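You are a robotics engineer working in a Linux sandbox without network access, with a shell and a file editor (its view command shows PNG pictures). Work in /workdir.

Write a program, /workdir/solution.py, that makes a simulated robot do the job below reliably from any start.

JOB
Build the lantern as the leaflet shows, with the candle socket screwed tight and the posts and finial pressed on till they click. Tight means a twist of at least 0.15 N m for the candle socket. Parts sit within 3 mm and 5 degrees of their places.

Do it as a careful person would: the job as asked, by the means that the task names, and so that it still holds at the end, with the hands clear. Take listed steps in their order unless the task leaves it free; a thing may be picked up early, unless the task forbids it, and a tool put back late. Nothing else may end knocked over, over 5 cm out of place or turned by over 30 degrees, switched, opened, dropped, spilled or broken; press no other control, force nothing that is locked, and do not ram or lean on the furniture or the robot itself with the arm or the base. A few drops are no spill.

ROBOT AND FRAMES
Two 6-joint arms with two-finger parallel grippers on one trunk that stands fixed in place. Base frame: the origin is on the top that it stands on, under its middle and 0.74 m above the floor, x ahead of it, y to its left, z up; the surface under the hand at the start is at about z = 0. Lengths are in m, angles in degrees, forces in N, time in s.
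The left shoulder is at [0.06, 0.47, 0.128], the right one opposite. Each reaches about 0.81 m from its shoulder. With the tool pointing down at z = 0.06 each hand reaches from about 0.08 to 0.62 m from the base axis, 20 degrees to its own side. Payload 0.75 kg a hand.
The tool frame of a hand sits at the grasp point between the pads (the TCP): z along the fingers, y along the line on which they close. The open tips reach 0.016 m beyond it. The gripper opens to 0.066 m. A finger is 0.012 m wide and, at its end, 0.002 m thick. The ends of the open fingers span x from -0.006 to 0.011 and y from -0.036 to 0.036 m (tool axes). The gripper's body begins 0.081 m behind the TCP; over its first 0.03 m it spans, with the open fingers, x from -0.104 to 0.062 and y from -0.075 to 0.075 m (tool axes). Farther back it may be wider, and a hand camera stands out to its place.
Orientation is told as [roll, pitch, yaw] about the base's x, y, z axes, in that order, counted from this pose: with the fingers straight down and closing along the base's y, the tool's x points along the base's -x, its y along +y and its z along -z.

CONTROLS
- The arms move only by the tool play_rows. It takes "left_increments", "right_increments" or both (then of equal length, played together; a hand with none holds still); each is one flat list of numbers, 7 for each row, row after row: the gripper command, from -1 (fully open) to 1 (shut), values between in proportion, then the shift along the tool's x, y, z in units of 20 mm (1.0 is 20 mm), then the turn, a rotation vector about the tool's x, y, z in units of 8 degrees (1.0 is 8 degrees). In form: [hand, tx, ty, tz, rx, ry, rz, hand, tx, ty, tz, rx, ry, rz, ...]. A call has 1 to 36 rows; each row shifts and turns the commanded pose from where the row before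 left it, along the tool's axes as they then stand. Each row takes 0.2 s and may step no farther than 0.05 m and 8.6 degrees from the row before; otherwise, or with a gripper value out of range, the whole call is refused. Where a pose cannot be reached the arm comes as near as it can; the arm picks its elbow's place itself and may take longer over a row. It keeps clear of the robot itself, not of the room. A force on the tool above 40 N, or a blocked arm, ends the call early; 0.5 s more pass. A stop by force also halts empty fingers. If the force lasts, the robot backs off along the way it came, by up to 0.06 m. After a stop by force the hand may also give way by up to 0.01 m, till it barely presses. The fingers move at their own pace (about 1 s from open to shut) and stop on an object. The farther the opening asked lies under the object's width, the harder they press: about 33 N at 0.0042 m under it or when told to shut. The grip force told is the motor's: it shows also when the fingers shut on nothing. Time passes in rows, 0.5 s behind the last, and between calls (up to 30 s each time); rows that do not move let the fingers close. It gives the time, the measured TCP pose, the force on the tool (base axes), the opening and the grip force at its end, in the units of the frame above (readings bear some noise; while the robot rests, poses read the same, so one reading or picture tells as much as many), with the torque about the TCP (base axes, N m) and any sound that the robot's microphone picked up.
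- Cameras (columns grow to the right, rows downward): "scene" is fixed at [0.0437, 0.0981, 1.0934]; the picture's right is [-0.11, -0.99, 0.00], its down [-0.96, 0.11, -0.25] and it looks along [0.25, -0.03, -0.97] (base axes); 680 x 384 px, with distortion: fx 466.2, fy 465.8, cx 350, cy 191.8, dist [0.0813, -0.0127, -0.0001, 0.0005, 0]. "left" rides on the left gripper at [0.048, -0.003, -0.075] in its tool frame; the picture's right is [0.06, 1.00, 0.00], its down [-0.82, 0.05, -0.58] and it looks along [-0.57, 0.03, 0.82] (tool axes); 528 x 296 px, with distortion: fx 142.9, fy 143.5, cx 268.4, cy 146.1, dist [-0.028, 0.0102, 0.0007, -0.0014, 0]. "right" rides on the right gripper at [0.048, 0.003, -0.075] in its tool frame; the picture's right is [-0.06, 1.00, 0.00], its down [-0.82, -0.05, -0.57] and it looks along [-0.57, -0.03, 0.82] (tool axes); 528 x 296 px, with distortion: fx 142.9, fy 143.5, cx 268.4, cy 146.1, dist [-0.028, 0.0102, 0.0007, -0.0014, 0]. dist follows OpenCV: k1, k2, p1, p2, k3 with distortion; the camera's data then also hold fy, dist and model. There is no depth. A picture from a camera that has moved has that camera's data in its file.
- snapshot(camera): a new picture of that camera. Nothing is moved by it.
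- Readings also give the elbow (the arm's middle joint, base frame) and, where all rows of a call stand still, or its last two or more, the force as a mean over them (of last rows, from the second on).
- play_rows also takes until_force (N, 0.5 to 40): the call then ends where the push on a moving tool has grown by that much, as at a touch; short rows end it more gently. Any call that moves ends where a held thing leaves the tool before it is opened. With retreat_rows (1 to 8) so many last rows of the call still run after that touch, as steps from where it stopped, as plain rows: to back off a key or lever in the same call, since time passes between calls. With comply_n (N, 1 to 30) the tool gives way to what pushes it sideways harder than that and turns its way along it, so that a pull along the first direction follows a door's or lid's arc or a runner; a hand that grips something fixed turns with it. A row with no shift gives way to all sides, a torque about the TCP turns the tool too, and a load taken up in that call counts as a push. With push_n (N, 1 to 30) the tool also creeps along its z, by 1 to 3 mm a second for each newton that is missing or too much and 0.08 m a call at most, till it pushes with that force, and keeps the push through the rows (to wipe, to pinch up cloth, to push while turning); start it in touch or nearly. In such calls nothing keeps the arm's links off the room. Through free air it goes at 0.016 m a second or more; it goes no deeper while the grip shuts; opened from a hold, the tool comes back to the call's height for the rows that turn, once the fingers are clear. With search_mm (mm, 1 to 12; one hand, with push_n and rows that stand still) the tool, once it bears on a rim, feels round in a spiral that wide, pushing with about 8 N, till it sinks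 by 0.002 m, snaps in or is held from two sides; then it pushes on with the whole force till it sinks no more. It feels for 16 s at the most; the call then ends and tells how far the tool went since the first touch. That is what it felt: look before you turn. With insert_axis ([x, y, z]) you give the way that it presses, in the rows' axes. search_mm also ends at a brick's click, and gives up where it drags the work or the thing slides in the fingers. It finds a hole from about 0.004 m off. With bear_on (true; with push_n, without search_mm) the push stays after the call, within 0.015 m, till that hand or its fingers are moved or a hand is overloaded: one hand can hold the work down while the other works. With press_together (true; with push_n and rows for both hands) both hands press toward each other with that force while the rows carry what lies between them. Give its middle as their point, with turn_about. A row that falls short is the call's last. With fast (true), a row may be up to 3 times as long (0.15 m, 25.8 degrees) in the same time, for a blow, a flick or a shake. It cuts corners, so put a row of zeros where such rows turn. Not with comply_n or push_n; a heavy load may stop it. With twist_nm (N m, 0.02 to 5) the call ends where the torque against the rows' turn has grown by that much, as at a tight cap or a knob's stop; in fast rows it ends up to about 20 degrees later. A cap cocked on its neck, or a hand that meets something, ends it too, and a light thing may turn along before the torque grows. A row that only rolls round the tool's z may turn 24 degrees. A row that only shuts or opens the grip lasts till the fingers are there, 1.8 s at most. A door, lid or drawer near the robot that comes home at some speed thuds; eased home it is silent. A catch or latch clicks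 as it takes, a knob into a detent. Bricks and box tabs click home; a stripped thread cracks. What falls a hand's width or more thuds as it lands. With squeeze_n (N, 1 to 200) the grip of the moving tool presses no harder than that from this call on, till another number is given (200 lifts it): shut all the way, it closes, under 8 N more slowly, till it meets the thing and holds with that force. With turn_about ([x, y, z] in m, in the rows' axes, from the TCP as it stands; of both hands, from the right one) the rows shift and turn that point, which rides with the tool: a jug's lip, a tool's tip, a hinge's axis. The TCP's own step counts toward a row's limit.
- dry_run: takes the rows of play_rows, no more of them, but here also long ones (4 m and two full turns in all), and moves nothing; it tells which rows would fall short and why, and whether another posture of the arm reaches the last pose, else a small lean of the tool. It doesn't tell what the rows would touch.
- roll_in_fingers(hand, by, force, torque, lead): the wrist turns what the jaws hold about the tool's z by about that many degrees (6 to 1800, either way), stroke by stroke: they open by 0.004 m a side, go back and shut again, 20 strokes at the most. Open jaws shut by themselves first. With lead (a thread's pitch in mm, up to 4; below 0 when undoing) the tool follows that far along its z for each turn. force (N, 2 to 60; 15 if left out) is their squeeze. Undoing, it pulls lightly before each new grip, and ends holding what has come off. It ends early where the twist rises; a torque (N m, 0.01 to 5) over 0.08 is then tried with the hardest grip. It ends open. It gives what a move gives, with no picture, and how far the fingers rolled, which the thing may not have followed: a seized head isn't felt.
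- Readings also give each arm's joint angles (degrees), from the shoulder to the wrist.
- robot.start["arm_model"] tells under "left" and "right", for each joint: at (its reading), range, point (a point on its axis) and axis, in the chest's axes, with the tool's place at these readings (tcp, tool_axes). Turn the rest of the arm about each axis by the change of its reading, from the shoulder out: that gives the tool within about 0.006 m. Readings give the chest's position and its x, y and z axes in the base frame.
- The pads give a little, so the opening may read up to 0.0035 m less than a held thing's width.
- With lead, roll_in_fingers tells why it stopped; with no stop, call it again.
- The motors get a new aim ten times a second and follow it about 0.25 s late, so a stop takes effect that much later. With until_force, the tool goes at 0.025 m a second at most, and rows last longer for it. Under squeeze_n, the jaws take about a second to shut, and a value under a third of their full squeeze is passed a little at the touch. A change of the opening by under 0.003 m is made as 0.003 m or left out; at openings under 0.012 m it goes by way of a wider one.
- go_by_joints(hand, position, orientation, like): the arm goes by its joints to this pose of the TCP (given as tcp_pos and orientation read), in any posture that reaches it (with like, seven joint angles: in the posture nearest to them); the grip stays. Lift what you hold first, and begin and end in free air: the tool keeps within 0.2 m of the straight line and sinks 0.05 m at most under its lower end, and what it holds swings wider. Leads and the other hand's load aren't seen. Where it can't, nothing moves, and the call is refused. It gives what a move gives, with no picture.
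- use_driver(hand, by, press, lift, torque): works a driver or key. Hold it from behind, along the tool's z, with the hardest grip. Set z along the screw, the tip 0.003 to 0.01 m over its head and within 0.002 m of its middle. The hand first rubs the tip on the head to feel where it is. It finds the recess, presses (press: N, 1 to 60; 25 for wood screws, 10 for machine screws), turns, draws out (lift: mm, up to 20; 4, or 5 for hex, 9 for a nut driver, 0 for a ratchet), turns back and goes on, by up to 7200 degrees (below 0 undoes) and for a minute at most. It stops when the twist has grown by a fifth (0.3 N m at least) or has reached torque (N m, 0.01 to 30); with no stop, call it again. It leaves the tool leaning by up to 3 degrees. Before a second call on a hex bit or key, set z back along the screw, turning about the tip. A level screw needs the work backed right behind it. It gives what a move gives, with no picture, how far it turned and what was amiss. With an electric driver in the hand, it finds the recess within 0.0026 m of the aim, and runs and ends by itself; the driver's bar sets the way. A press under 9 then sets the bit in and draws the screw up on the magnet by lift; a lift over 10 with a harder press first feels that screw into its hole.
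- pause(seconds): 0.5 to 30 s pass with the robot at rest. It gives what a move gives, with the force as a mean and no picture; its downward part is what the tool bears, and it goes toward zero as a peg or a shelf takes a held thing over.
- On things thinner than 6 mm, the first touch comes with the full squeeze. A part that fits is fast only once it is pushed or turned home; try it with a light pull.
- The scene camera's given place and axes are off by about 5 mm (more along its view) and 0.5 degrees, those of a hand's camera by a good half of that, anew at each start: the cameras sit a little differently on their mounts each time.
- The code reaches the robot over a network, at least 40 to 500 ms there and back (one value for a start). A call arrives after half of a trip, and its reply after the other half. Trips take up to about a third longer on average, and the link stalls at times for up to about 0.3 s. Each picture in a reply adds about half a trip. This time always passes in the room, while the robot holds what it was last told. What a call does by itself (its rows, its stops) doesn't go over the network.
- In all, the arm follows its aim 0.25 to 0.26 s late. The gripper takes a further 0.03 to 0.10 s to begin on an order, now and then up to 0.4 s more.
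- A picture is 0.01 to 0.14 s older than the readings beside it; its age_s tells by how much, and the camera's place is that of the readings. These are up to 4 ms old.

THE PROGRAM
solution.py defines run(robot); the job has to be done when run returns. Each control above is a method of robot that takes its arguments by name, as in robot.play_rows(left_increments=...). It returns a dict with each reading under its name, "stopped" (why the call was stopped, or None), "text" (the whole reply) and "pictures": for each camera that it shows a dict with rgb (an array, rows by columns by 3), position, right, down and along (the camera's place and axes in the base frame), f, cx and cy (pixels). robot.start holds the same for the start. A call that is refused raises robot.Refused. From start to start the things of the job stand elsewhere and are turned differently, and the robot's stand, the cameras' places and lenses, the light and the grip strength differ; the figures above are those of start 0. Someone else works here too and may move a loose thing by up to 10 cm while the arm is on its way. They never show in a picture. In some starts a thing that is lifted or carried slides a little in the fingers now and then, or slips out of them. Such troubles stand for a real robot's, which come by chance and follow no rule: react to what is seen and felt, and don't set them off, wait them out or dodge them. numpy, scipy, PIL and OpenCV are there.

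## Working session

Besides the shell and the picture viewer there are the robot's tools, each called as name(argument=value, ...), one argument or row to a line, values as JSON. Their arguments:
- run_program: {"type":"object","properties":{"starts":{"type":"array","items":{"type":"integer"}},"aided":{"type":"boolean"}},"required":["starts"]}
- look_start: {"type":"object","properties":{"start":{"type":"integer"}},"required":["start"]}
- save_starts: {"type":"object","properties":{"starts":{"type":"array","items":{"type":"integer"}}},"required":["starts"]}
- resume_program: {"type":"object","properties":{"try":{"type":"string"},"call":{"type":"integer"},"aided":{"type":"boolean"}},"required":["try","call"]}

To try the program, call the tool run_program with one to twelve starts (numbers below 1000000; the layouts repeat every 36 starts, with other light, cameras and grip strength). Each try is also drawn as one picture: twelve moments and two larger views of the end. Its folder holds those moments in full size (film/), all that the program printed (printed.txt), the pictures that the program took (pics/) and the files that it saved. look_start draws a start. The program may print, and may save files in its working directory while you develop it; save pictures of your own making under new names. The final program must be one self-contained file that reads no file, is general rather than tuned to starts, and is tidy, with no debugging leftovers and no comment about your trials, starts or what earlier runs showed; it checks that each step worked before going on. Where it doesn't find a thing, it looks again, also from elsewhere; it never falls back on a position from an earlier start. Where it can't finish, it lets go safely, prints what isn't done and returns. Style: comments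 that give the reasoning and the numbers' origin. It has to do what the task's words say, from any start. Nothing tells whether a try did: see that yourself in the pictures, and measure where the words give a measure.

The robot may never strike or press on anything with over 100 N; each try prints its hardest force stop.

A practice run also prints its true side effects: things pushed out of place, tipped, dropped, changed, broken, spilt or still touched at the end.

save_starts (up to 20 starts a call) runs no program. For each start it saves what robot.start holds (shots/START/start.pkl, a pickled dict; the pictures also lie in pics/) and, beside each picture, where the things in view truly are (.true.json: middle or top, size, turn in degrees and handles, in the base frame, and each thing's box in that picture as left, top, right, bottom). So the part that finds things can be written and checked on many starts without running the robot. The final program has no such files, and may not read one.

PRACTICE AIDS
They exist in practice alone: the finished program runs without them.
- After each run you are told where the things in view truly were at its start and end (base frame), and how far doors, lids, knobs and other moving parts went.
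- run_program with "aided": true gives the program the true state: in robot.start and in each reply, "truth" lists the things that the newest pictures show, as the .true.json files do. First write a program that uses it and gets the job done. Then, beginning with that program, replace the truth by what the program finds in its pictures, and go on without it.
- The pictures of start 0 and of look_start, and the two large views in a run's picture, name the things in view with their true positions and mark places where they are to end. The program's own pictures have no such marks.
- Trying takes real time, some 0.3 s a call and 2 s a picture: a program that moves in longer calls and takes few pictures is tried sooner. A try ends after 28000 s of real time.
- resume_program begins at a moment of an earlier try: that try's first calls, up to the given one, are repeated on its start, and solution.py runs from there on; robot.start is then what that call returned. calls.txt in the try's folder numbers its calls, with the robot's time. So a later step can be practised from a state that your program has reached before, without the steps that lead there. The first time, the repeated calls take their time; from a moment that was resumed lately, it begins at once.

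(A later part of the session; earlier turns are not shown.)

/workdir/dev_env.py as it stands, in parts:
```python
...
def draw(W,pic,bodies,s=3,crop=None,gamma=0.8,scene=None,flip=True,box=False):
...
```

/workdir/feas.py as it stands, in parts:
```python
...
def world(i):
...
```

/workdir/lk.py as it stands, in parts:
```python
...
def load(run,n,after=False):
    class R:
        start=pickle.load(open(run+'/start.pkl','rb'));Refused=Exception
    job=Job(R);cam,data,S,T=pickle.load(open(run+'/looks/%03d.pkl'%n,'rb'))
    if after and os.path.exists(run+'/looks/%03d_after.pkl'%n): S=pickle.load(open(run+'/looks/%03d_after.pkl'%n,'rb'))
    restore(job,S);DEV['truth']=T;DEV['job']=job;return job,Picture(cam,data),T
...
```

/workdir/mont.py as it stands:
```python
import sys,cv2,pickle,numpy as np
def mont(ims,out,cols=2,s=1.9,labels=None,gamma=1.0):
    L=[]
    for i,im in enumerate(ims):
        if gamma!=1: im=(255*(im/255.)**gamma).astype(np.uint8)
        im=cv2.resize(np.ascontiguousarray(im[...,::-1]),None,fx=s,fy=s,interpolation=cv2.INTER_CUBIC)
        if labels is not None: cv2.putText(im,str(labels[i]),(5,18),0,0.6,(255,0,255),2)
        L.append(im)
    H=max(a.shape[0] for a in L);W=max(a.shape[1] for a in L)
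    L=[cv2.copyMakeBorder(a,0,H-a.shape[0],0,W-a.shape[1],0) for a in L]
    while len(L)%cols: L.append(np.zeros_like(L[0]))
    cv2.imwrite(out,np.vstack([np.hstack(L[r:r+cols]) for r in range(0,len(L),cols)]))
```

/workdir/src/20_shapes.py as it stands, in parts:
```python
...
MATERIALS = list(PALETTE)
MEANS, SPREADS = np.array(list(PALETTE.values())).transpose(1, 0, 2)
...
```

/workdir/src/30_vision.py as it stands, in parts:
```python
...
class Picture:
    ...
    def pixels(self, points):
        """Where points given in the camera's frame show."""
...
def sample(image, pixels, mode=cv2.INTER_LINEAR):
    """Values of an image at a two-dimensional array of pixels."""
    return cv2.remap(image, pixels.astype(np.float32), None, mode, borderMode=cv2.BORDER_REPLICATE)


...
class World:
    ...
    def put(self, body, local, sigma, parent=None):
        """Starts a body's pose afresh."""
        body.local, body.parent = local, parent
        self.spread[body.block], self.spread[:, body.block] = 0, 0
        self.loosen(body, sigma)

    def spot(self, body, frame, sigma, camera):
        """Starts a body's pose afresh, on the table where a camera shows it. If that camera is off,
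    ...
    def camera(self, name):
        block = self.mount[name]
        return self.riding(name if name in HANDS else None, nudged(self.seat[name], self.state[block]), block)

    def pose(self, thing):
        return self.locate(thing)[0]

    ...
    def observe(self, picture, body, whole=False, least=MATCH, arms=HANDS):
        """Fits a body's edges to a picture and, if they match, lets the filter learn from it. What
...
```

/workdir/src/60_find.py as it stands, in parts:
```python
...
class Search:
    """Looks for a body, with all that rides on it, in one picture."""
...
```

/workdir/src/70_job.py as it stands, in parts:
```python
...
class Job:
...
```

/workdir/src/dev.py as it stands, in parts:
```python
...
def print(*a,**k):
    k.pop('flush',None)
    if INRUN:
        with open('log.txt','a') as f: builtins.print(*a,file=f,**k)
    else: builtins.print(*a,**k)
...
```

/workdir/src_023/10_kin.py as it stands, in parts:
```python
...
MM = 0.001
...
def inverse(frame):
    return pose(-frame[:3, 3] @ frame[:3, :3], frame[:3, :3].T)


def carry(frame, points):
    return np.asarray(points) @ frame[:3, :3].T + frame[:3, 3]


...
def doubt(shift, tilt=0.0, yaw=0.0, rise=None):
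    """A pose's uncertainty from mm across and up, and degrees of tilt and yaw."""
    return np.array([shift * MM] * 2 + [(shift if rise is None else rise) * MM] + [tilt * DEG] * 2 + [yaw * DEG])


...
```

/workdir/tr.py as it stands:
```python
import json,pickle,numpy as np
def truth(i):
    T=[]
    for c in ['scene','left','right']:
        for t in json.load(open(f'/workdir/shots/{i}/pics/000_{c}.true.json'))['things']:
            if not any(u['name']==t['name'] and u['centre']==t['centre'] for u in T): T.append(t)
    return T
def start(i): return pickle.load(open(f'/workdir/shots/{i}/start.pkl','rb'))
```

View /workdir/v/a.png

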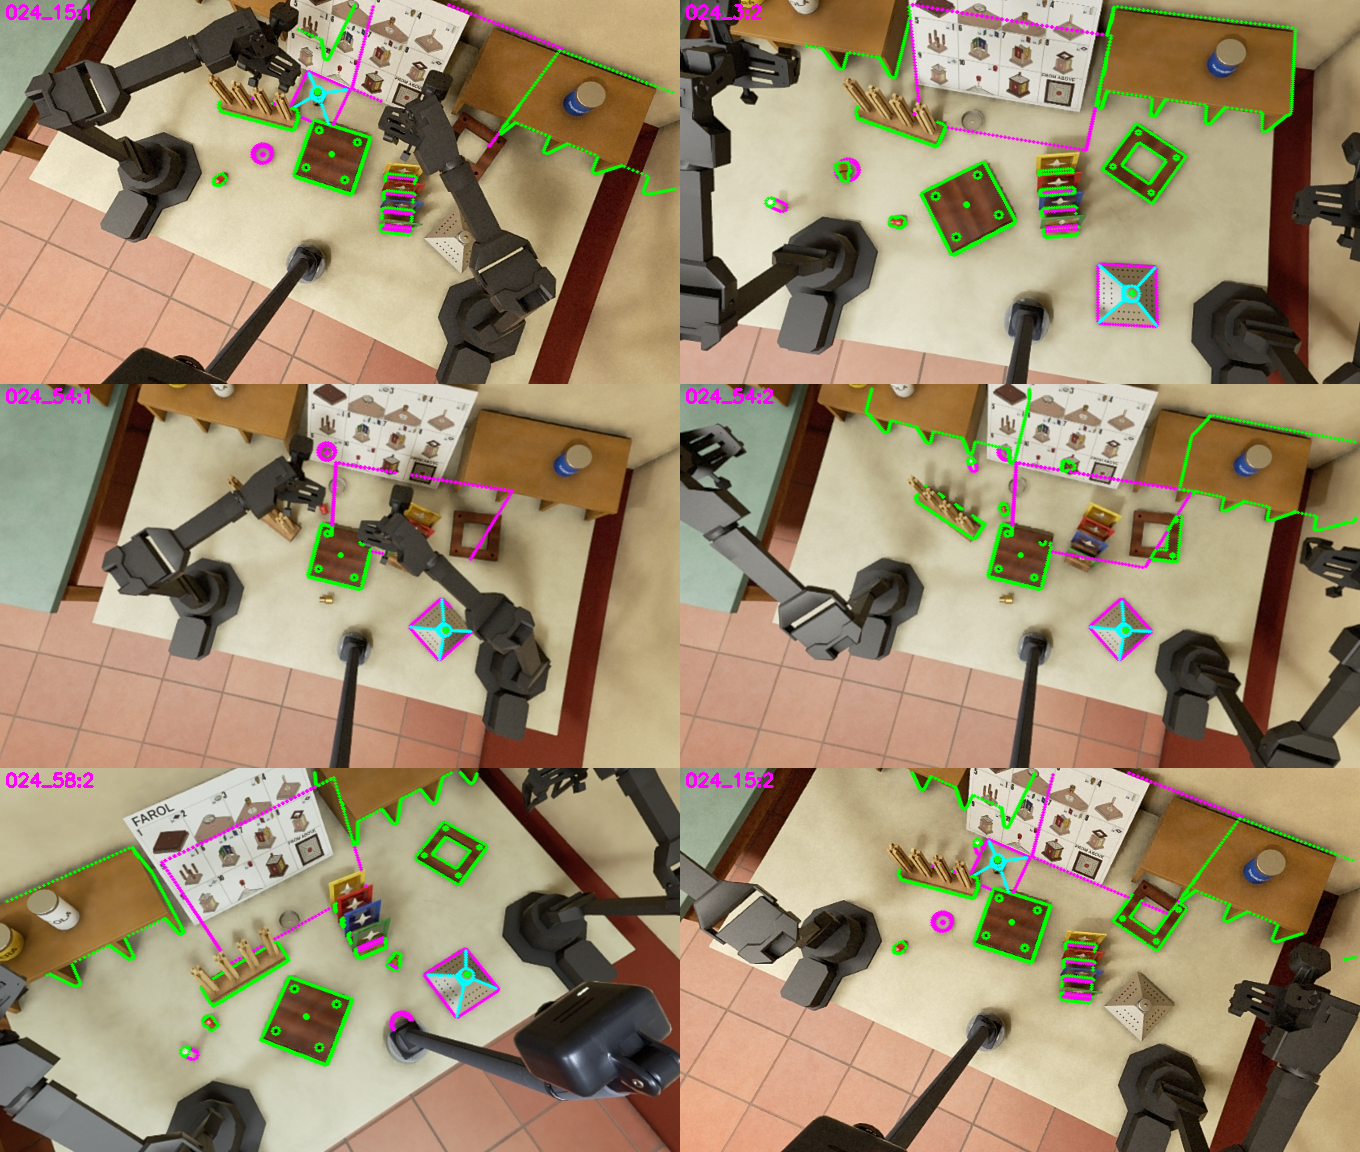

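```bash
cd /workdir; export OMP_NUM_THREADS=1 OPENBLAS_NUM_THREADS=1; ls shots | tr '\n' ' '; sed -n 5,14p feas.py; cat dev_env.py | head -30; cat > t1.py <<'E'
from dev_env import *
import feas
for i in range(36):
    T=truth(i);T=T.values() if isinstance(T,dict) else T
    tins={t['name'][:4]:t['centre'][:2] for t in T if t['name'].endswith(' tin')}
    W=feas.world(i);print(i,tins,W.pose(W.bodies['shelves'])[:2,3].round(3).tolist(),W.pose(W.bodies['leaflet'])[:2,3].round(3).tolist())
E
python3 t1.py | cut -c1-150
```

```text
0 1 10 11 12 13 14 15 16 17 18 19 2 20 21 22 23 24 25 26 27 28 29 3 30 31 32 33 34 35 4 5 6 7 8 9 def world(i):
    f=f'shots/{i}/world.pkl'
    S=start(i);W=true_world(S,truth(i))
    if os.path.exists(f):
        add_furniture(W);P=pickle.load(open(f,'rb'))
        for k in P: W.put(W.bodies[k],P[k],[.003]*2+[0]*4)
    else:
        pic=Picture('scene',S['pictures']['scene']);[W.observe(pic,W.bodies[k]) for k in('base','frame') if k in W.bodies]
        print(add_furniture(W,pic),end=' ');pickle.dump({k:W.pose(W.bodies[k]) for k in('shelves','leaflet')},open(f,'wb'))
    return W
import glob as _g, pickle, sys, time
for _f in sorted(_g.glob('/workdir/src/[0-9]*.py')): exec(compile(open(_f).read(),_f,'exec'))
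from mont import mont
from tr import truth,start
np.set_printoptions(linewidth=200,suppress=True,precision=4)
def draw(W,pic,bodies,s=3,crop=None,gamma=0.8,scene=None,flip=True,box=False):
    im=cv2.resize((255*(pic.rgb/255.)**gamma).astype(np.uint8),None,fx=s,fy=s,interpolation=cv2.INTER_CUBIC)
    allp=[]
    for b in bodies:
        if b.local is None: continue
        e=Edges(pic,W.camera(pic.camera)[0],[(b.shape,np.eye(4))],W.pose(b),scene or W.scene())
        for u,sg,cr in zip(e.pixel,e.signed,e.crease):
            cv2.circle(im,tuple(np.round(((u+0.5)*s-0.5)*8).astype(int)),9,(0,255,0) if sg else (0,255,255) if cr else (255,0,255),-1,cv2.LINE_AA,3);allp.append(u)
    if box and allp:
        c=(np.min(allp,0)+np.max(allp,0))/2;x0,y0=np.clip(c-box/2,0,pic.size-box).astype(int);crop=(x0,y0,x0+box,y0+box)
    if crop: im=im[crop[1]*s:crop[3]*s,crop[0]*s:crop[2]*s]
    return im[::-1,::-1] if flip and pic.camera!='scene' else im

def qof(r,h): return np.radians(np.array(r[h+'_joint angles'])[[0,1,3,4,5,6]])
SHORT={'lantern base':'base','drip dish':'dish','lantern candle':'candle','candle socket':'socket','roof finial':'finial','tin roof':'roof','top frame':'frame','post holder':'holder','pane holder':'rack','grooved post':'post'}
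def shape_of(n):
    if n.startswith('post'): return post_shape()
    if n in('red','green','blue','yellow'): return pane_shape(n)
    return globals()[n+'_shape']()
def true_poses(T):
    if isinstance(T,dict): T=list(T.values())
    out={};k=0
    for t in T:
        n=SHORT.get(t['name'],t['name'].split()[0]);c=np.array(t['centre']);R=turn(2,t['yaw']*DEG);z0=t['foot_top_z'][0]
        if n in('tack','leaflet') or n not in list(SHORT.values())+['red','green','blue','yellow']: continue
0 {} [0.54, 0.062] [0.554, 0.054]
1 {} [0.542, 0.07] [0.5, 0.048]
2 {} [0.542, 0.07] [0.51, 0.076]
3 {'tack': [0.64, -0.35]} [0.54, 0.17] [0.532, 0.158]
4 {} [0.49, 0.018] [0.492, 0.014]
5 {} [0.54, 0.074] [0.54, 0.054]
6 {'tack': [0.64, -0.35]} [0.54, 0.17] [0.468, 0.186]
7 {'tack': [0.59, -0.4]} [0.492, 0.12] [0.432, 0.112]
8 {} [0.54, 0.07] [0.514, 0.086]
9 {} [0.54, 0.074] [0.536, 0.072]
10 {'tack': [0.64, -0.35]} [0.542, 0.166] [0.55, 0.158]
11 {} [0.54, 0.066] [0.474, 0.08]
12 {} [0.542, 0.07] [0.548, 0.066]
13 {} [0.49, 0.02] [0.49, -0.004]
14 {} [0.542, 0.072] [0.536, 0.056]
15 {} [0.54, 0.072] [0.498, 0.088]
16 {'tack': [0.64, -0.45]} [0.54, 0.07] [0.544, 0.07]
17 {} [0.542, 0.07] [0.526, 0.102]
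18 {} [0.542, 0.07] [0.544, 0.07]
19 {} [0.54, 0.074] [0.502, 0.048]
20 {'tack': [0.64, -0.35]} [0.54, 0.17] [0.476, 0.158]
21 {} [0.54, 0.072] [0.5, 0.076]
22 {} [0.542, 0.072] [0.544, 0.09]
23 {} [0.54, 0.072] [0.534, 0.058]
24 {'tack': [0.64, -0.35]} [0.538, 0.166] [0.52, 0.136]
25 {'tack': [0.64, -0.35]} [0.54, 0.166] [0.504, 0.142]
26 {} [0.542, 0.068] [0.544, 0.07]
27 {} [0.54, 0.072] [0.544, 0.078]
28 {} [0.544, -0.03] [0.498, -0.056]
29 {} [0.54, 0.208] [0.526, 0.066]
30 {} [0.544, 0.204] [0.524, 0.074]
31 {} [0.49, 0.12] [0.492, 0.12]
32 {} [0.54, 0.068] [0.502, 0.102]
33 {} [0.492, -0.068] [0.438, 0.078]
34 {'tack': [0.64, -0.35]} [0.542, 0.17] [0.516, 0.192]
35 {} [0.54, 0.07] [0.522, 0.062]
```

```bash
cd /workdir; export OMP_NUM_THREADS=1 OPENBLAS_NUM_THREADS=1; grep -n "def grid" -A8 src/10_kin.py; grep -n "def doubt" -A5 src/10_kin.py; cat > t3.py <<'E'
from lk import *
import glob
def furniture(S):
    step=3*MM;high=115*MM
    x,y=np.arange(0.40,0.90,step),np.arange(-0.85,1.0,step)
    spots=np.dstack(np.broadcast_arrays(x[:,None],y,high))
    px=S.picture.pixels(carry(inverse(S.world.camera('scene')[0]),spots))
    k=MATERIALS.index('shelf')
    off=((sample(S.tint,px)-MEANS[k])/SPREADS[k])[...,1:]
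    brown=np.where(np.square(off).sum(axis=2)<6,1,-1)*(sample(S.covered,px,cv2.INTER_NEAREST)==0)
    t=np.zeros((int(.215/step),int(2*.681/step)+1),np.float32);n=int(.421/step);t[:,:n]=t[:,-n:]=1
    sc=cv2.matchTemplate(brown.astype(np.float32),t,cv2.TM_CCORR)/t.sum()
    i,j=np.unravel_index(sc.argmax(),sc.shape);far=sc[:,np.abs(np.arange(sc.shape[1])-j)>15].max()
    return x[i],y[j]+.681,sc.max(),far,brown
ims=[]
items=[('s',i) for i in range(36)]+[('r',r) for r in sorted(glob.glob('runs/024_start5*')+glob.glob('runs/024_start6*'))]
for kind,i in items:
    class R: start=start(i) if kind=='s' else pickle.load(open(i+'/start.pkl','rb'))
    job=Job(R);w=job.world;pic=Picture('scene',R.start['pictures']['scene'])
    x,y,m,far,br=furniture(Search(w,pic,job.shelves))
    w.spot(job.shelves,pose((x,y,0)),doubt(6,.05,.1,.05),'scene');sh=w.observe(pic,job.shelves,least=.3)
    print(str(i)[-2:],'%.3f %.3f m%.2f/%.2f'%(x,y,m,far),'%.2f'%sh,w.pose(job.shelves)[:2,3].round(3).tolist(),end=' | ')
    w.put(job.leaflet,pose((.004,0,0))@job.leaflet.rests[0][0],np.zeros(6),job.shelves)
    if i in (1,6,7,28,33,34,29,15): ims.append(draw(w,pic,[job.shelves,job.leaflet],s=1,flip=False)[:200])
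mont(ims,'v/a.png',cols=2,s=1)
E
python3 t3.py
```

```text
122:def grid(area, step):
123-    """Points on the table at the middles of cells, about a step wide, that fill an area."""
124-    counts = np.ceil((area[1] - area[0]) / step - 1e-6).astype(int)
125-    cells = (np.array(list(np.ndindex(*counts))) + 0.5) / counts
126-    return np.pad(area[0] + cells * (area[1] - area[0]), ((0, 0), (0, 1)))
127-
128-
129-# ---------------------------------------------------------------------------------- the arms
130-
117:def doubt(shift, tilt=0.0, yaw=0.0, rise=None):
118-    """A pose's uncertainty from mm across and up, and degrees of tilt and yaw."""
119-    return np.array([shift * MM] * 2 + [(shift if rise is None else rise) * MM] + [tilt * DEG] * 2 + [yaw * DEG])
120-
121-
122-def grid(area, step):
0 0.541 0.074 m0.54/0.43 0.63 [0.551, 0.069] | 1 0.532 0.077 m0.38/0.31 0.63 [0.539, 0.076] | 2 0.541 0.068 m0.66/0.55 0.71 [0.549, 0.069] | 3 0.541 0.173 m0.58/0.50 0.67 [0.54, 0.173] | 4 0.478 0.026 m0.51/0.40 0.70 [0.492, 0.025] | 5 0.553 0.089 m0.43/0.32 0.76 [0.552, 0.088] | 6 0.547 0.158 m0.55/0.43 0.79 [0.549, 0.16] | 7 0.499 0.128 m0.41/0.35 0.67 [0.495, 0.124] | 8 0.535 0.071 m0.44/0.32 0.57 [0.548, 0.074] | 9 0.550 0.068 m0.55/0.47 0.56 [0.559, 0.072] | 10 0.544 0.167 m0.56/0.50 0.61 [0.546, 0.171] | 11 0.532 0.074 m0.56/0.44 0.65 [0.539, 0.075] | 12 0.547 0.074 m0.42/0.34 0.60 [0.553, 0.078] | 13 0.493 0.017 m0.44/0.40 0.71 [0.491, 0.013] | 14 0.538 0.077 m0.58/0.54 0.50 [0.554, 0.081] | 15 0.544 0.077 m0.42/0.33 0.68 [0.553, 0.075] | 16 0.535 0.059 m0.48/0.41 0.70 [0.533, 0.055] | 17 0.535 0.071 m0.66/0.54 0.67 [0.537, 0.071] | 18 0.544 0.074 m0.47/0.39 0.69 [0.549, 0.077] | 19 0.550 0.071 m0.42/0.34 0.54 [0.55, 0.071] | 20 0.538 0.188 m0.53/0.43 0.67 [0.54, 0.185]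 | 21 0.532 0.071 m0.46/0.36 0.69 [0.538, 0.068] | 22 0.544 0.041 m0.50/0.37 0.59 [0.547, 0.046] | 23 0.535 0.071 m0.60/0.54 0.82 [0.543, 0.071] | 24 0.541 0.164 m0.59/0.49 0.63 [0.545, 0.165] | 25 0.523 0.182 m0.44/0.40 0.67 [0.537, 0.183] | 26 0.565 0.071 m0.69/0.54 0.69 [0.556, 0.073] | 27 0.538 0.074 m0.52/0.44 0.66 [0.548, 0.071] | 28 0.526 -0.028 m0.49/0.42 0.62 [0.544, -0.03] | 29 0.532 0.077 m0.43/0.37 0.67 [0.539, 0.076] | 30 0.550 0.101 m0.16/0.14 0.71 [0.545, 0.081] | 31 0.487 0.119 m0.40/0.32 0.73 [0.488, 0.119] | 32 0.526 0.074 m0.34/0.32 0.65 [0.537, 0.074] | 33 0.481 -0.097 m0.09/0.09 0.92 [0.484, -0.076] | 34 0.517 0.155 m0.40/0.35 0.67 [0.548, 0.164] | 35 0.532 0.059 m0.21/0.20 0.58 [0.546, 0.061] | 52 0.538 0.065 m0.45/0.39 0.75 [0.541, 0.067] | 53 0.538 0.068 m0.44/0.36 0.62 [0.541, 0.068] | 54 0.532 0.083 m0.61/0.50 0.77 [0.54, 0.077] | 55 0.535 0.068 m0.43/0.35 0.61 [0.544, 0.07] | 56 0.538 0.176 m0.45/0.39 0.78 [0.547, 0.177] | 57 0.544 0.074 m0.45/0.34 0.68 [0.553, 0.072] | 58 0.541 0.104 m0.27/0.25 0.78 [0.544, 0.091] | 60 0.550 0.173 m0.65/0.55 0.75 [0.548, 0.174] | 
```

```bash
cd /workdir; wc -l src/*.py; ls
```

```text
   197 src/10_kin.py
   299 src/20_shapes.py
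   523 src/30_vision.py
   333 src/40_motion.py
   193 src/50_plan.py
   291 src/60_find.py
   453 src/70_job.py
   138 src/dev.py
   109 src/exp.py
    19 src/hyst.py
    26 src/probe.py
    18 src/wide.py
  2599 total
__pycache__
build.py
cal1.pkl
cal1.py
cal2.py
cal3.py
cal4.py
cs.py
dev_env.py
diag.py
e1.py
e2.py
e3.py
e4.py
ed.py
f1.txt
f2.txt
fd.py
feas.py
fitdims.py
geo0.py
hs.py
lg.py
lib0.py
lk.py
mock.py
mont.py
nt.sh
pal.py
pb.py
pb2.py
pb3.py
pics
pz.py
reach.py
rect.py
rg.py
rp.py
runs
rv.py
sc.py
sd.py
shots
solution.py
src
src_021
src_022
src_023
src_ctx6
start0
t1.py
t10.py
t11.py
t12.py
t13.py
t14.py
t15.py
t16.py
t17.py
t18.py
t19.py
t2.py
t20.py
t21.py
t22.py
t23.py
t24.py
t25.py
t3.py
t4.py
t5.py
t6.py
t7.py
t8.py
t9.py
tf.py
tf2.py
tf3.py
tr.py
up.py
v
vis0.py
vv.pkl
```

```bash
cd /workdir; cat src/60_find.py
```

```text
# ---------------------------------------------------------------------------------- finding things

TABLE = np.array([(-0.06, -0.58), (0.60, 0.72)])    # corners of the top, as far as the arms work on it
BACK = np.array([(0.36, -0.12), (0.60, 0.30)])      # the part of it, along the wall, where the leaflet can lean
FURNITURE = 4       # mm by which the shapes of the leaflet and the shelves may be wrong
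MOVED = 0.12        # how far from its place a thing is looked for first: it may be moved by 10 cm


def area_round(point, reach):
    return np.clip(point[:2] + reach * np.array([[-1], [1]]), *TABLE)


class Search:
    """Looks for a body, with all that rides on it, in one picture."""

    def __init__(self, world, picture, body):
        self.world, self.picture, self.body = world, picture, body
        self.family = world.family(body)
        # Pixels that show other known things, or lie on the picture's border, are covered.
        camera = world.camera(picture.camera)[0]
        columns, rows = np.meshgrid(*(np.arange(1, size, 3) for size in picture.size))
        rays = picture.rays(np.c_[columns.ravel(), rows.ravel()]) @ camera[:3, :3].T
        self.others = world.scene(without=[member for member, _ in self.family] + world.lost())
        mask = np.isfinite(first_hits(self.others, camera[:3, 3], rays)[0]).reshape(rows.shape)
        mask[[0, -1]], mask[:, [0, -1]] = True, True
        mask = cv2.resize(mask.astype(np.uint8), None, fx=3, fy=3, interpolation=cv2.INTER_NEAREST)
        self.covered = cv2.dilate(mask, np.ones((5, 5), np.uint8))
        # Most of the rest of the top is bare, which gives the table's colour in this light.
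        tint, top = picture.tints(0.8), picture.pixels(carry(inverse(camera), grid(TABLE, 0.01)))[None]
        bare = sample(tint, top)[sample(self.covered, top, cv2.INTER_NEAREST) == 0]
        self.tint = tint - np.median(bare if len(bare) else tint.reshape(-1, 3), axis=0).astype(np.float32)

    def judge(self, frame, shifts):
        """The best few (likeness, pose) among a pose's shifts. A few edges weed out most of them."""
        camera = self.world.camera(self.picture.camera)[0]
        edges = Edges(self.picture, camera, [(member.shape, local) for member, local in self.family], frame, [], -120)
        if np.sum(~edges.crease) < 10:
            return []
        edges.keep(self.world.random.permutation(len(edges)))
        for count, kept in ((16, 80), (120, 3)):
            some = copy.copy(edges)
            some.keep(slice(count))
            pixels = self.picture.pixels(some.seen + (shifts @ camera[:3, :3])[:, None])
            score = some.likeness(self.tint, self.covered, pixels, 1.6, strict=self.body.rough < FURNITURE)
            best = np.argsort(-score)[:kept]
            shifts, score = shifts[best], score[best]
        return [(value, pose(shift) @ frame) for value, shift in zip(score, shifts)]

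    def merit(self, share):
        """How well the body matches where it is, from 0 to 1, given the share of its edges that fit."""
        return share * sum(score for score, _ in self.judge(self.body.local, np.zeros((1, 3))))

    def scan(self, area, rest, period):
        """Slides the outline over an area of the table in all its turns; the best places come first.
        It is drawn anew for each tile, as it changes with the angle of view."""
        eye, radius = self.world.camera(self.picture.camera)[0][:3, 3], self.body.shape.radius
        tile = min(0.22 if self.picture.camera == "scene" else 0.1, (area[1] - area[0]).max())
        found = []
        for centre in grid(area, tile):
            pixel = np.linalg.norm(centre - eye) / self.picture.focal[0]
            shifts = grid(np.array([[-1, -1], [1, 1]]) * tile / 2, max(min(1.8 * pixel, radius / 7), 1.5 * MM))
            # From one turn to the next, the rim moves by some 6 px.
            for towards in np.arange(0, period + 1e-6, np.clip(6 * pixel / radius, 7 * DEG, 30 * DEG)):
                found += self.judge(pose(centre, turn(2, towards)) @ rest, shifts)
        return [frame for score, frame in sorted(found, key=lambda entry: -entry[0]) if score > 0.07]

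    def candidates(self, area, rest, period, refuted):
        """The best few places that differ from each other and from refuted ones, and are not taken up."""
        def among(frame, others, distance, angle):
            return any(np.less(miss(frame, other), (distance, angle)).all() for other in others)

        chosen, middle = [], self.body.shape.corners.mean(axis=0, keepdims=True)
        for frame in self.scan(area, rest, period):
            if (len(chosen) < 8 and not among(frame, chosen, 12 * MM, 20 * DEG) and not among(frame, refuted, 25 * MM, 50 * DEG)
                    and (self.body.large or gaps_to(self.others, carry(frame, middle), 0.01)[0] > -5 * MM)):
                chosen.append(frame)
        return chosen

    def place(self, area, rests, merit, refuted=(), least=MATCH):
        """Fits the body at the best places in turn and leaves it at the best of them, if enough of its
        edges match there and the match has some merit (1 is perfect). Returns that merit, or 0. The first
        way to rest is the likely one; unlike ones have more look-alikes than cases, and count half."""
        world, body = self.world, self.body
        before = best = world.save()
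        merit /= 2 if body.large else 1     # more of a large thing is hidden, and little resembles it
        for frames in [self.candidates(area, *rest, refuted) for rest in rests]:
            for frame in frames:
                odds = 1 if abs(frame[2, 2] - rests[0][0][2, 2]) < 0.4 else 0.5
                world.restore(before)
                world.spot(body, frame, doubt(6, 0.05, np.clip(0.4 / body.shape.radius, 4, 15), 0.3), self.picture.camera)
                share = world.observe(self.picture, body, whole=True, least=least) or 0
                value = odds * self.merit(share)
                if share >= least and value > merit:
                    best, merit = world.save(), value
        world.restore(best)
        return 0 if best is before else merit


class Eyes:
    """Takes the pictures, and moves idle hands to where they see what is wanted."""

    def __init__(self, world, arms, things):
        self.world, self.arms = world, arms
        self.things = things        # what stands on the table at first, large things before small
        self.confirmed = {}         # what a hand has seen from close by, with the merit of its best view
        self.upset = set()          # what may have fallen over
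        self.fingers = world.add("fingers", None)

    def snapshot(self, camera):
        picture = Picture(camera, self.arms.call("snapshot", camera=camera)["pictures"][camera])
        if camera in HANDS:
            self.world.read_joints(camera, solve(camera, picture.given @ inverse(self.world.seat[camera])))
        return picture

    def see_fingers(self, picture):
        world, hand = self.world, picture.camera
        self.fingers.shape = finger_shape(world.width[hand])
        world.put(self.fingers, np.eye(4), doubt(0.25, 0.15, 0.15), hand)
        world.observe(picture, self.fingers, arms=[OTHER[hand]])
        self.fingers.local = None

    def look(self, hand, *bodies, jump=4, anew=None):
        """Takes a picture and learns from the bodies in it; tells how well each one matched. Any of
        them may have crept a little since it was last seen, or jumped."""
        world, picture, shares = self.world, self.snapshot(hand), {}
        for body in dict.fromkeys(bodies):
            if body is None or not body.known or body.fast:
                continue
            if body.parent == hand and body.slender:
                shares[body] = world.observe(picture, body)
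            else:
                world.loosen(body, 0.3 * body.give)
                shares[body] = world.track(picture, body, jump)
            if miss(world.pose(body), world.camera(hand)[0])[0] > 0.36:
                continue
            if body.parent is None and not body.large:
                shares[body] = self.scrutinise(picture, body, shares[body], body is anew)
            elif seen(shares[body]):
                self.confirmed.setdefault(body, 0)
        return shares

    def scrutinise(self, picture, body, share, anew):
        """The few edges of a small thing may match by chance, so its colours have to agree as well. From
        afar its two ends are easily mixed up, so it may be searched for anew round its place; a new
        pose then has to beat the best view so far of the old one. Returns the share that matched."""
        search = Search(self.world, picture, body)
        merit = max(search.merit(share), self.confirmed.get(body, 0)) if seen(share) else 0
        if anew and search.place(area_round(body.local[:3, 3], 0.045), self.rests_near(body), max(merit + 0.05, 0.2)):
            share = self.world.observe(picture, body)
            merit = search.merit(share or 0)
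        if merit > 0.2:
            self.confirmed[body] = merit
        return share

    def standing(self, large=False):
        return [body for body in self.things if body.known and body.parent is None and (body.large or not large)]

    def peer(self, marks, hands=HANDS, across=None, rises=(35, 50, 65)):
        """Takes the free hand that does it best to look at some points; tells which, if either can."""
        world = self.world
        views = [(*lookout(world, hand, marks, across=across, rises=rises), hand) for hand in hands if not world.load(hand)]
        for _, tool, hand in sorted(views, key=lambda view: view[0]):
            if tool is not None:
                with contextlib.suppress(NoWay):
                    self.arms.park(OTHER[hand])
                    self.arms.opening[hand] = OPEN
                    self.arms.visit(hand, tool)
                    return hand
        return None

    def marks(self, body):
        return load_balls(body.shape, self.world.pose(body))[:, :3]

    def confirm(self, body, camera=None):
        """Has a hand check a thing's place from close by, each time across the last hand's view."""
        self.confirmed.pop(body, None)
        for _ in range(2):
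            across = heading(self.world.pose(camera)[:3, 1]) + np.pi / 2 if camera in HANDS else None
            camera = self.peer(self.marks(body), across=across)
            if camera:
                self.look(camera, *self.standing(large=True), body.root, body, *self.standing(), anew=body)
            if body in self.confirmed:
                return True
        return False

    def rests_near(self, body):
        """A large thing with its load looks different from each side; it is taken to have been
        turned by less than 45 degrees. A small one rests as it did, unless it may have fallen over."""
        rests = body.rests
        if body.known and body.parent is None and body.large:
            return [(pose(axes=turn(2, -45 * DEG) @ body.local[:3, :3]), 90 * DEG)]
        if body.known:
            rests = sorted(rests, key=lambda rest: abs(rest[0][2, 2] - self.world.pose(body)[2, 2]))
        return rests if body in self.upset or body.parent else rests[:1]

    def views(self, near):
        """Cameras with the areas to search in their pictures: from above first, then with the hands
        all over the table, beginning near a point and with what is hidden from above."""
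        def remote(spot):
            cell = grid(area_round(spot, 0.1), 0.025)
            cell = cell[gaps_to(things, cell + 0.01 * UP, 0.02) > 0.015] + 0.02 * UP
            return np.linalg.norm(spot[:2] - near[:2]) - 0.015 * len(cell) * hidden(things, eye, cell)

        for area in (area_round(near, MOVED), TABLE):
            for hand in HANDS:
                self.arms.park(hand)
            yield "scene", area
        things, eye = self.world.scene(without=self.world.lost()), self.world.camera("scene")[0][:3, 3]
        for spot in sorted(grid(TABLE, 0.19), key=remote):
            hand = self.peer(grid(area_round(spot, 0.06), 0.06), rises=(50, 65, 80))
            if hand:
                self.look(hand, *self.standing(large=True))
                yield hand, area_round(spot, 0.13)

    def lose(self, body, area):
        """Forgets where a thing is. Until it is found, the arms keep above all of an area."""
        height = max(carry(local, member.shape.corners)[:, 2].max() for member, local in self.world.family(body))
        body.haze = Shape().fills((area[1] - area[0]) / 2 / MM, 0, height / MM, at=area.mean(axis=0) / MM)
        body.local = None

    def find(self, body):
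        """Makes sure of a thing's place, or else searches for it until a hand confirms a new one. Nothing
        resembles a large thing, so for that a clear match is enough."""
        world, refuted, last = self.world, [], (body.parent, body.local)
        near, rests, area = np.append(TABLE.mean(axis=0), 0), self.rests_near(body), TABLE
        if body.known:
            world.loosen(body, 3 * body.give)
            near = world.pose(body)[:3, 3]
            area = area_round(near, MOVED + body.shape.radius)
            if self.confirm(body):
                return
        self.lose(body, area)
        try:
            for camera, region in self.views(near) if rests else ():
                merit = Search(world, self.snapshot(camera), body).place(region, rests, 0.15, refuted)
                if merit:
                    if self.confirm(body, camera) or (body.large and merit > 0.3):
                        return
                    refuted.append(body.local)
                    self.lose(body, area)
            raise Trouble(f"the {body.name} is nowhere to be seen")
        except Trouble:
            body.parent, body.local = last
            self.upset.add(body)
            raise

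    def overlook(self, leaflet, shelves, merit):
        """Searches one picture from above for all that is not found yet. Small things have look-alikes,
        and have to show the given merit; the furniture is partly out of view, and needs few edges."""
        world, picture = self.world, self.snapshot("scene")
        if not leaflet.known:
            Search(world, picture, leaflet).place(BACK, leaflet.rests, 0.06, least=0.3)
        if leaflet.known and not shelves.known:
            # The leaflet leans in the gap between the shelves.
            area = leaflet.local[1, 3] * np.array([0, 1]) + [(0.46, -0.06), (0.58, 0.06)]
            Search(world, picture, shelves).place(area, shelves.rests, 0.06, least=0.3)
        for body in self.things:
            if not body.known:
                Search(world, picture, body).place(TABLE, body.rests[:1], merit)

    def survey(self, base, leaflet, shelves):
        """Finds everything, and calibrates both arms on the base, whose square shows it best."""
        for hand in HANDS:
            self.see_fingers(Picture(hand, self.arms.robot.start["pictures"][hand]))
        for body in self.things:
            if not body.known:
                self.lose(body, TABLE)
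        # At first the arms hide much, and then only a clear match counts.
        self.overlook(leaflet, shelves, 0.4)
        for hand in HANDS:
            self.arms.park(hand)
        self.overlook(leaflet, shelves, 0.15)
        if not shelves.known:
            raise Trouble("the leaflet and the shelves cannot be made out")
        if not base.known:
            self.find(base)
        for hand, (across, rise) in itertools.product(HANDS, ((0, 55), (90, 40), (45, 70))):
            if self.peer(self.marks(base), [hand], across * DEG, (rise, rise + 12)):
                if not seen(self.look(hand, *self.standing(large=True))[base]):
                    self.find(base)
        for body in self.things:
            if body not in self.confirmed:
                self.find(body)

    def check_table(self):
        """Looks from above whether one of the large things has been moved, as the arms might run into it."""
        world, picture = self.world, self.snapshot("scene")
        for body in self.standing(large=True):
            share = world.track(picture, body, 6, whole=True)
            if share is not None and share < MATCH:
                Search(world, picture, body).place(area_round(body.local[:3, 3], MOVED), self.rests_near(body), 0.2, least=0.65)
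```

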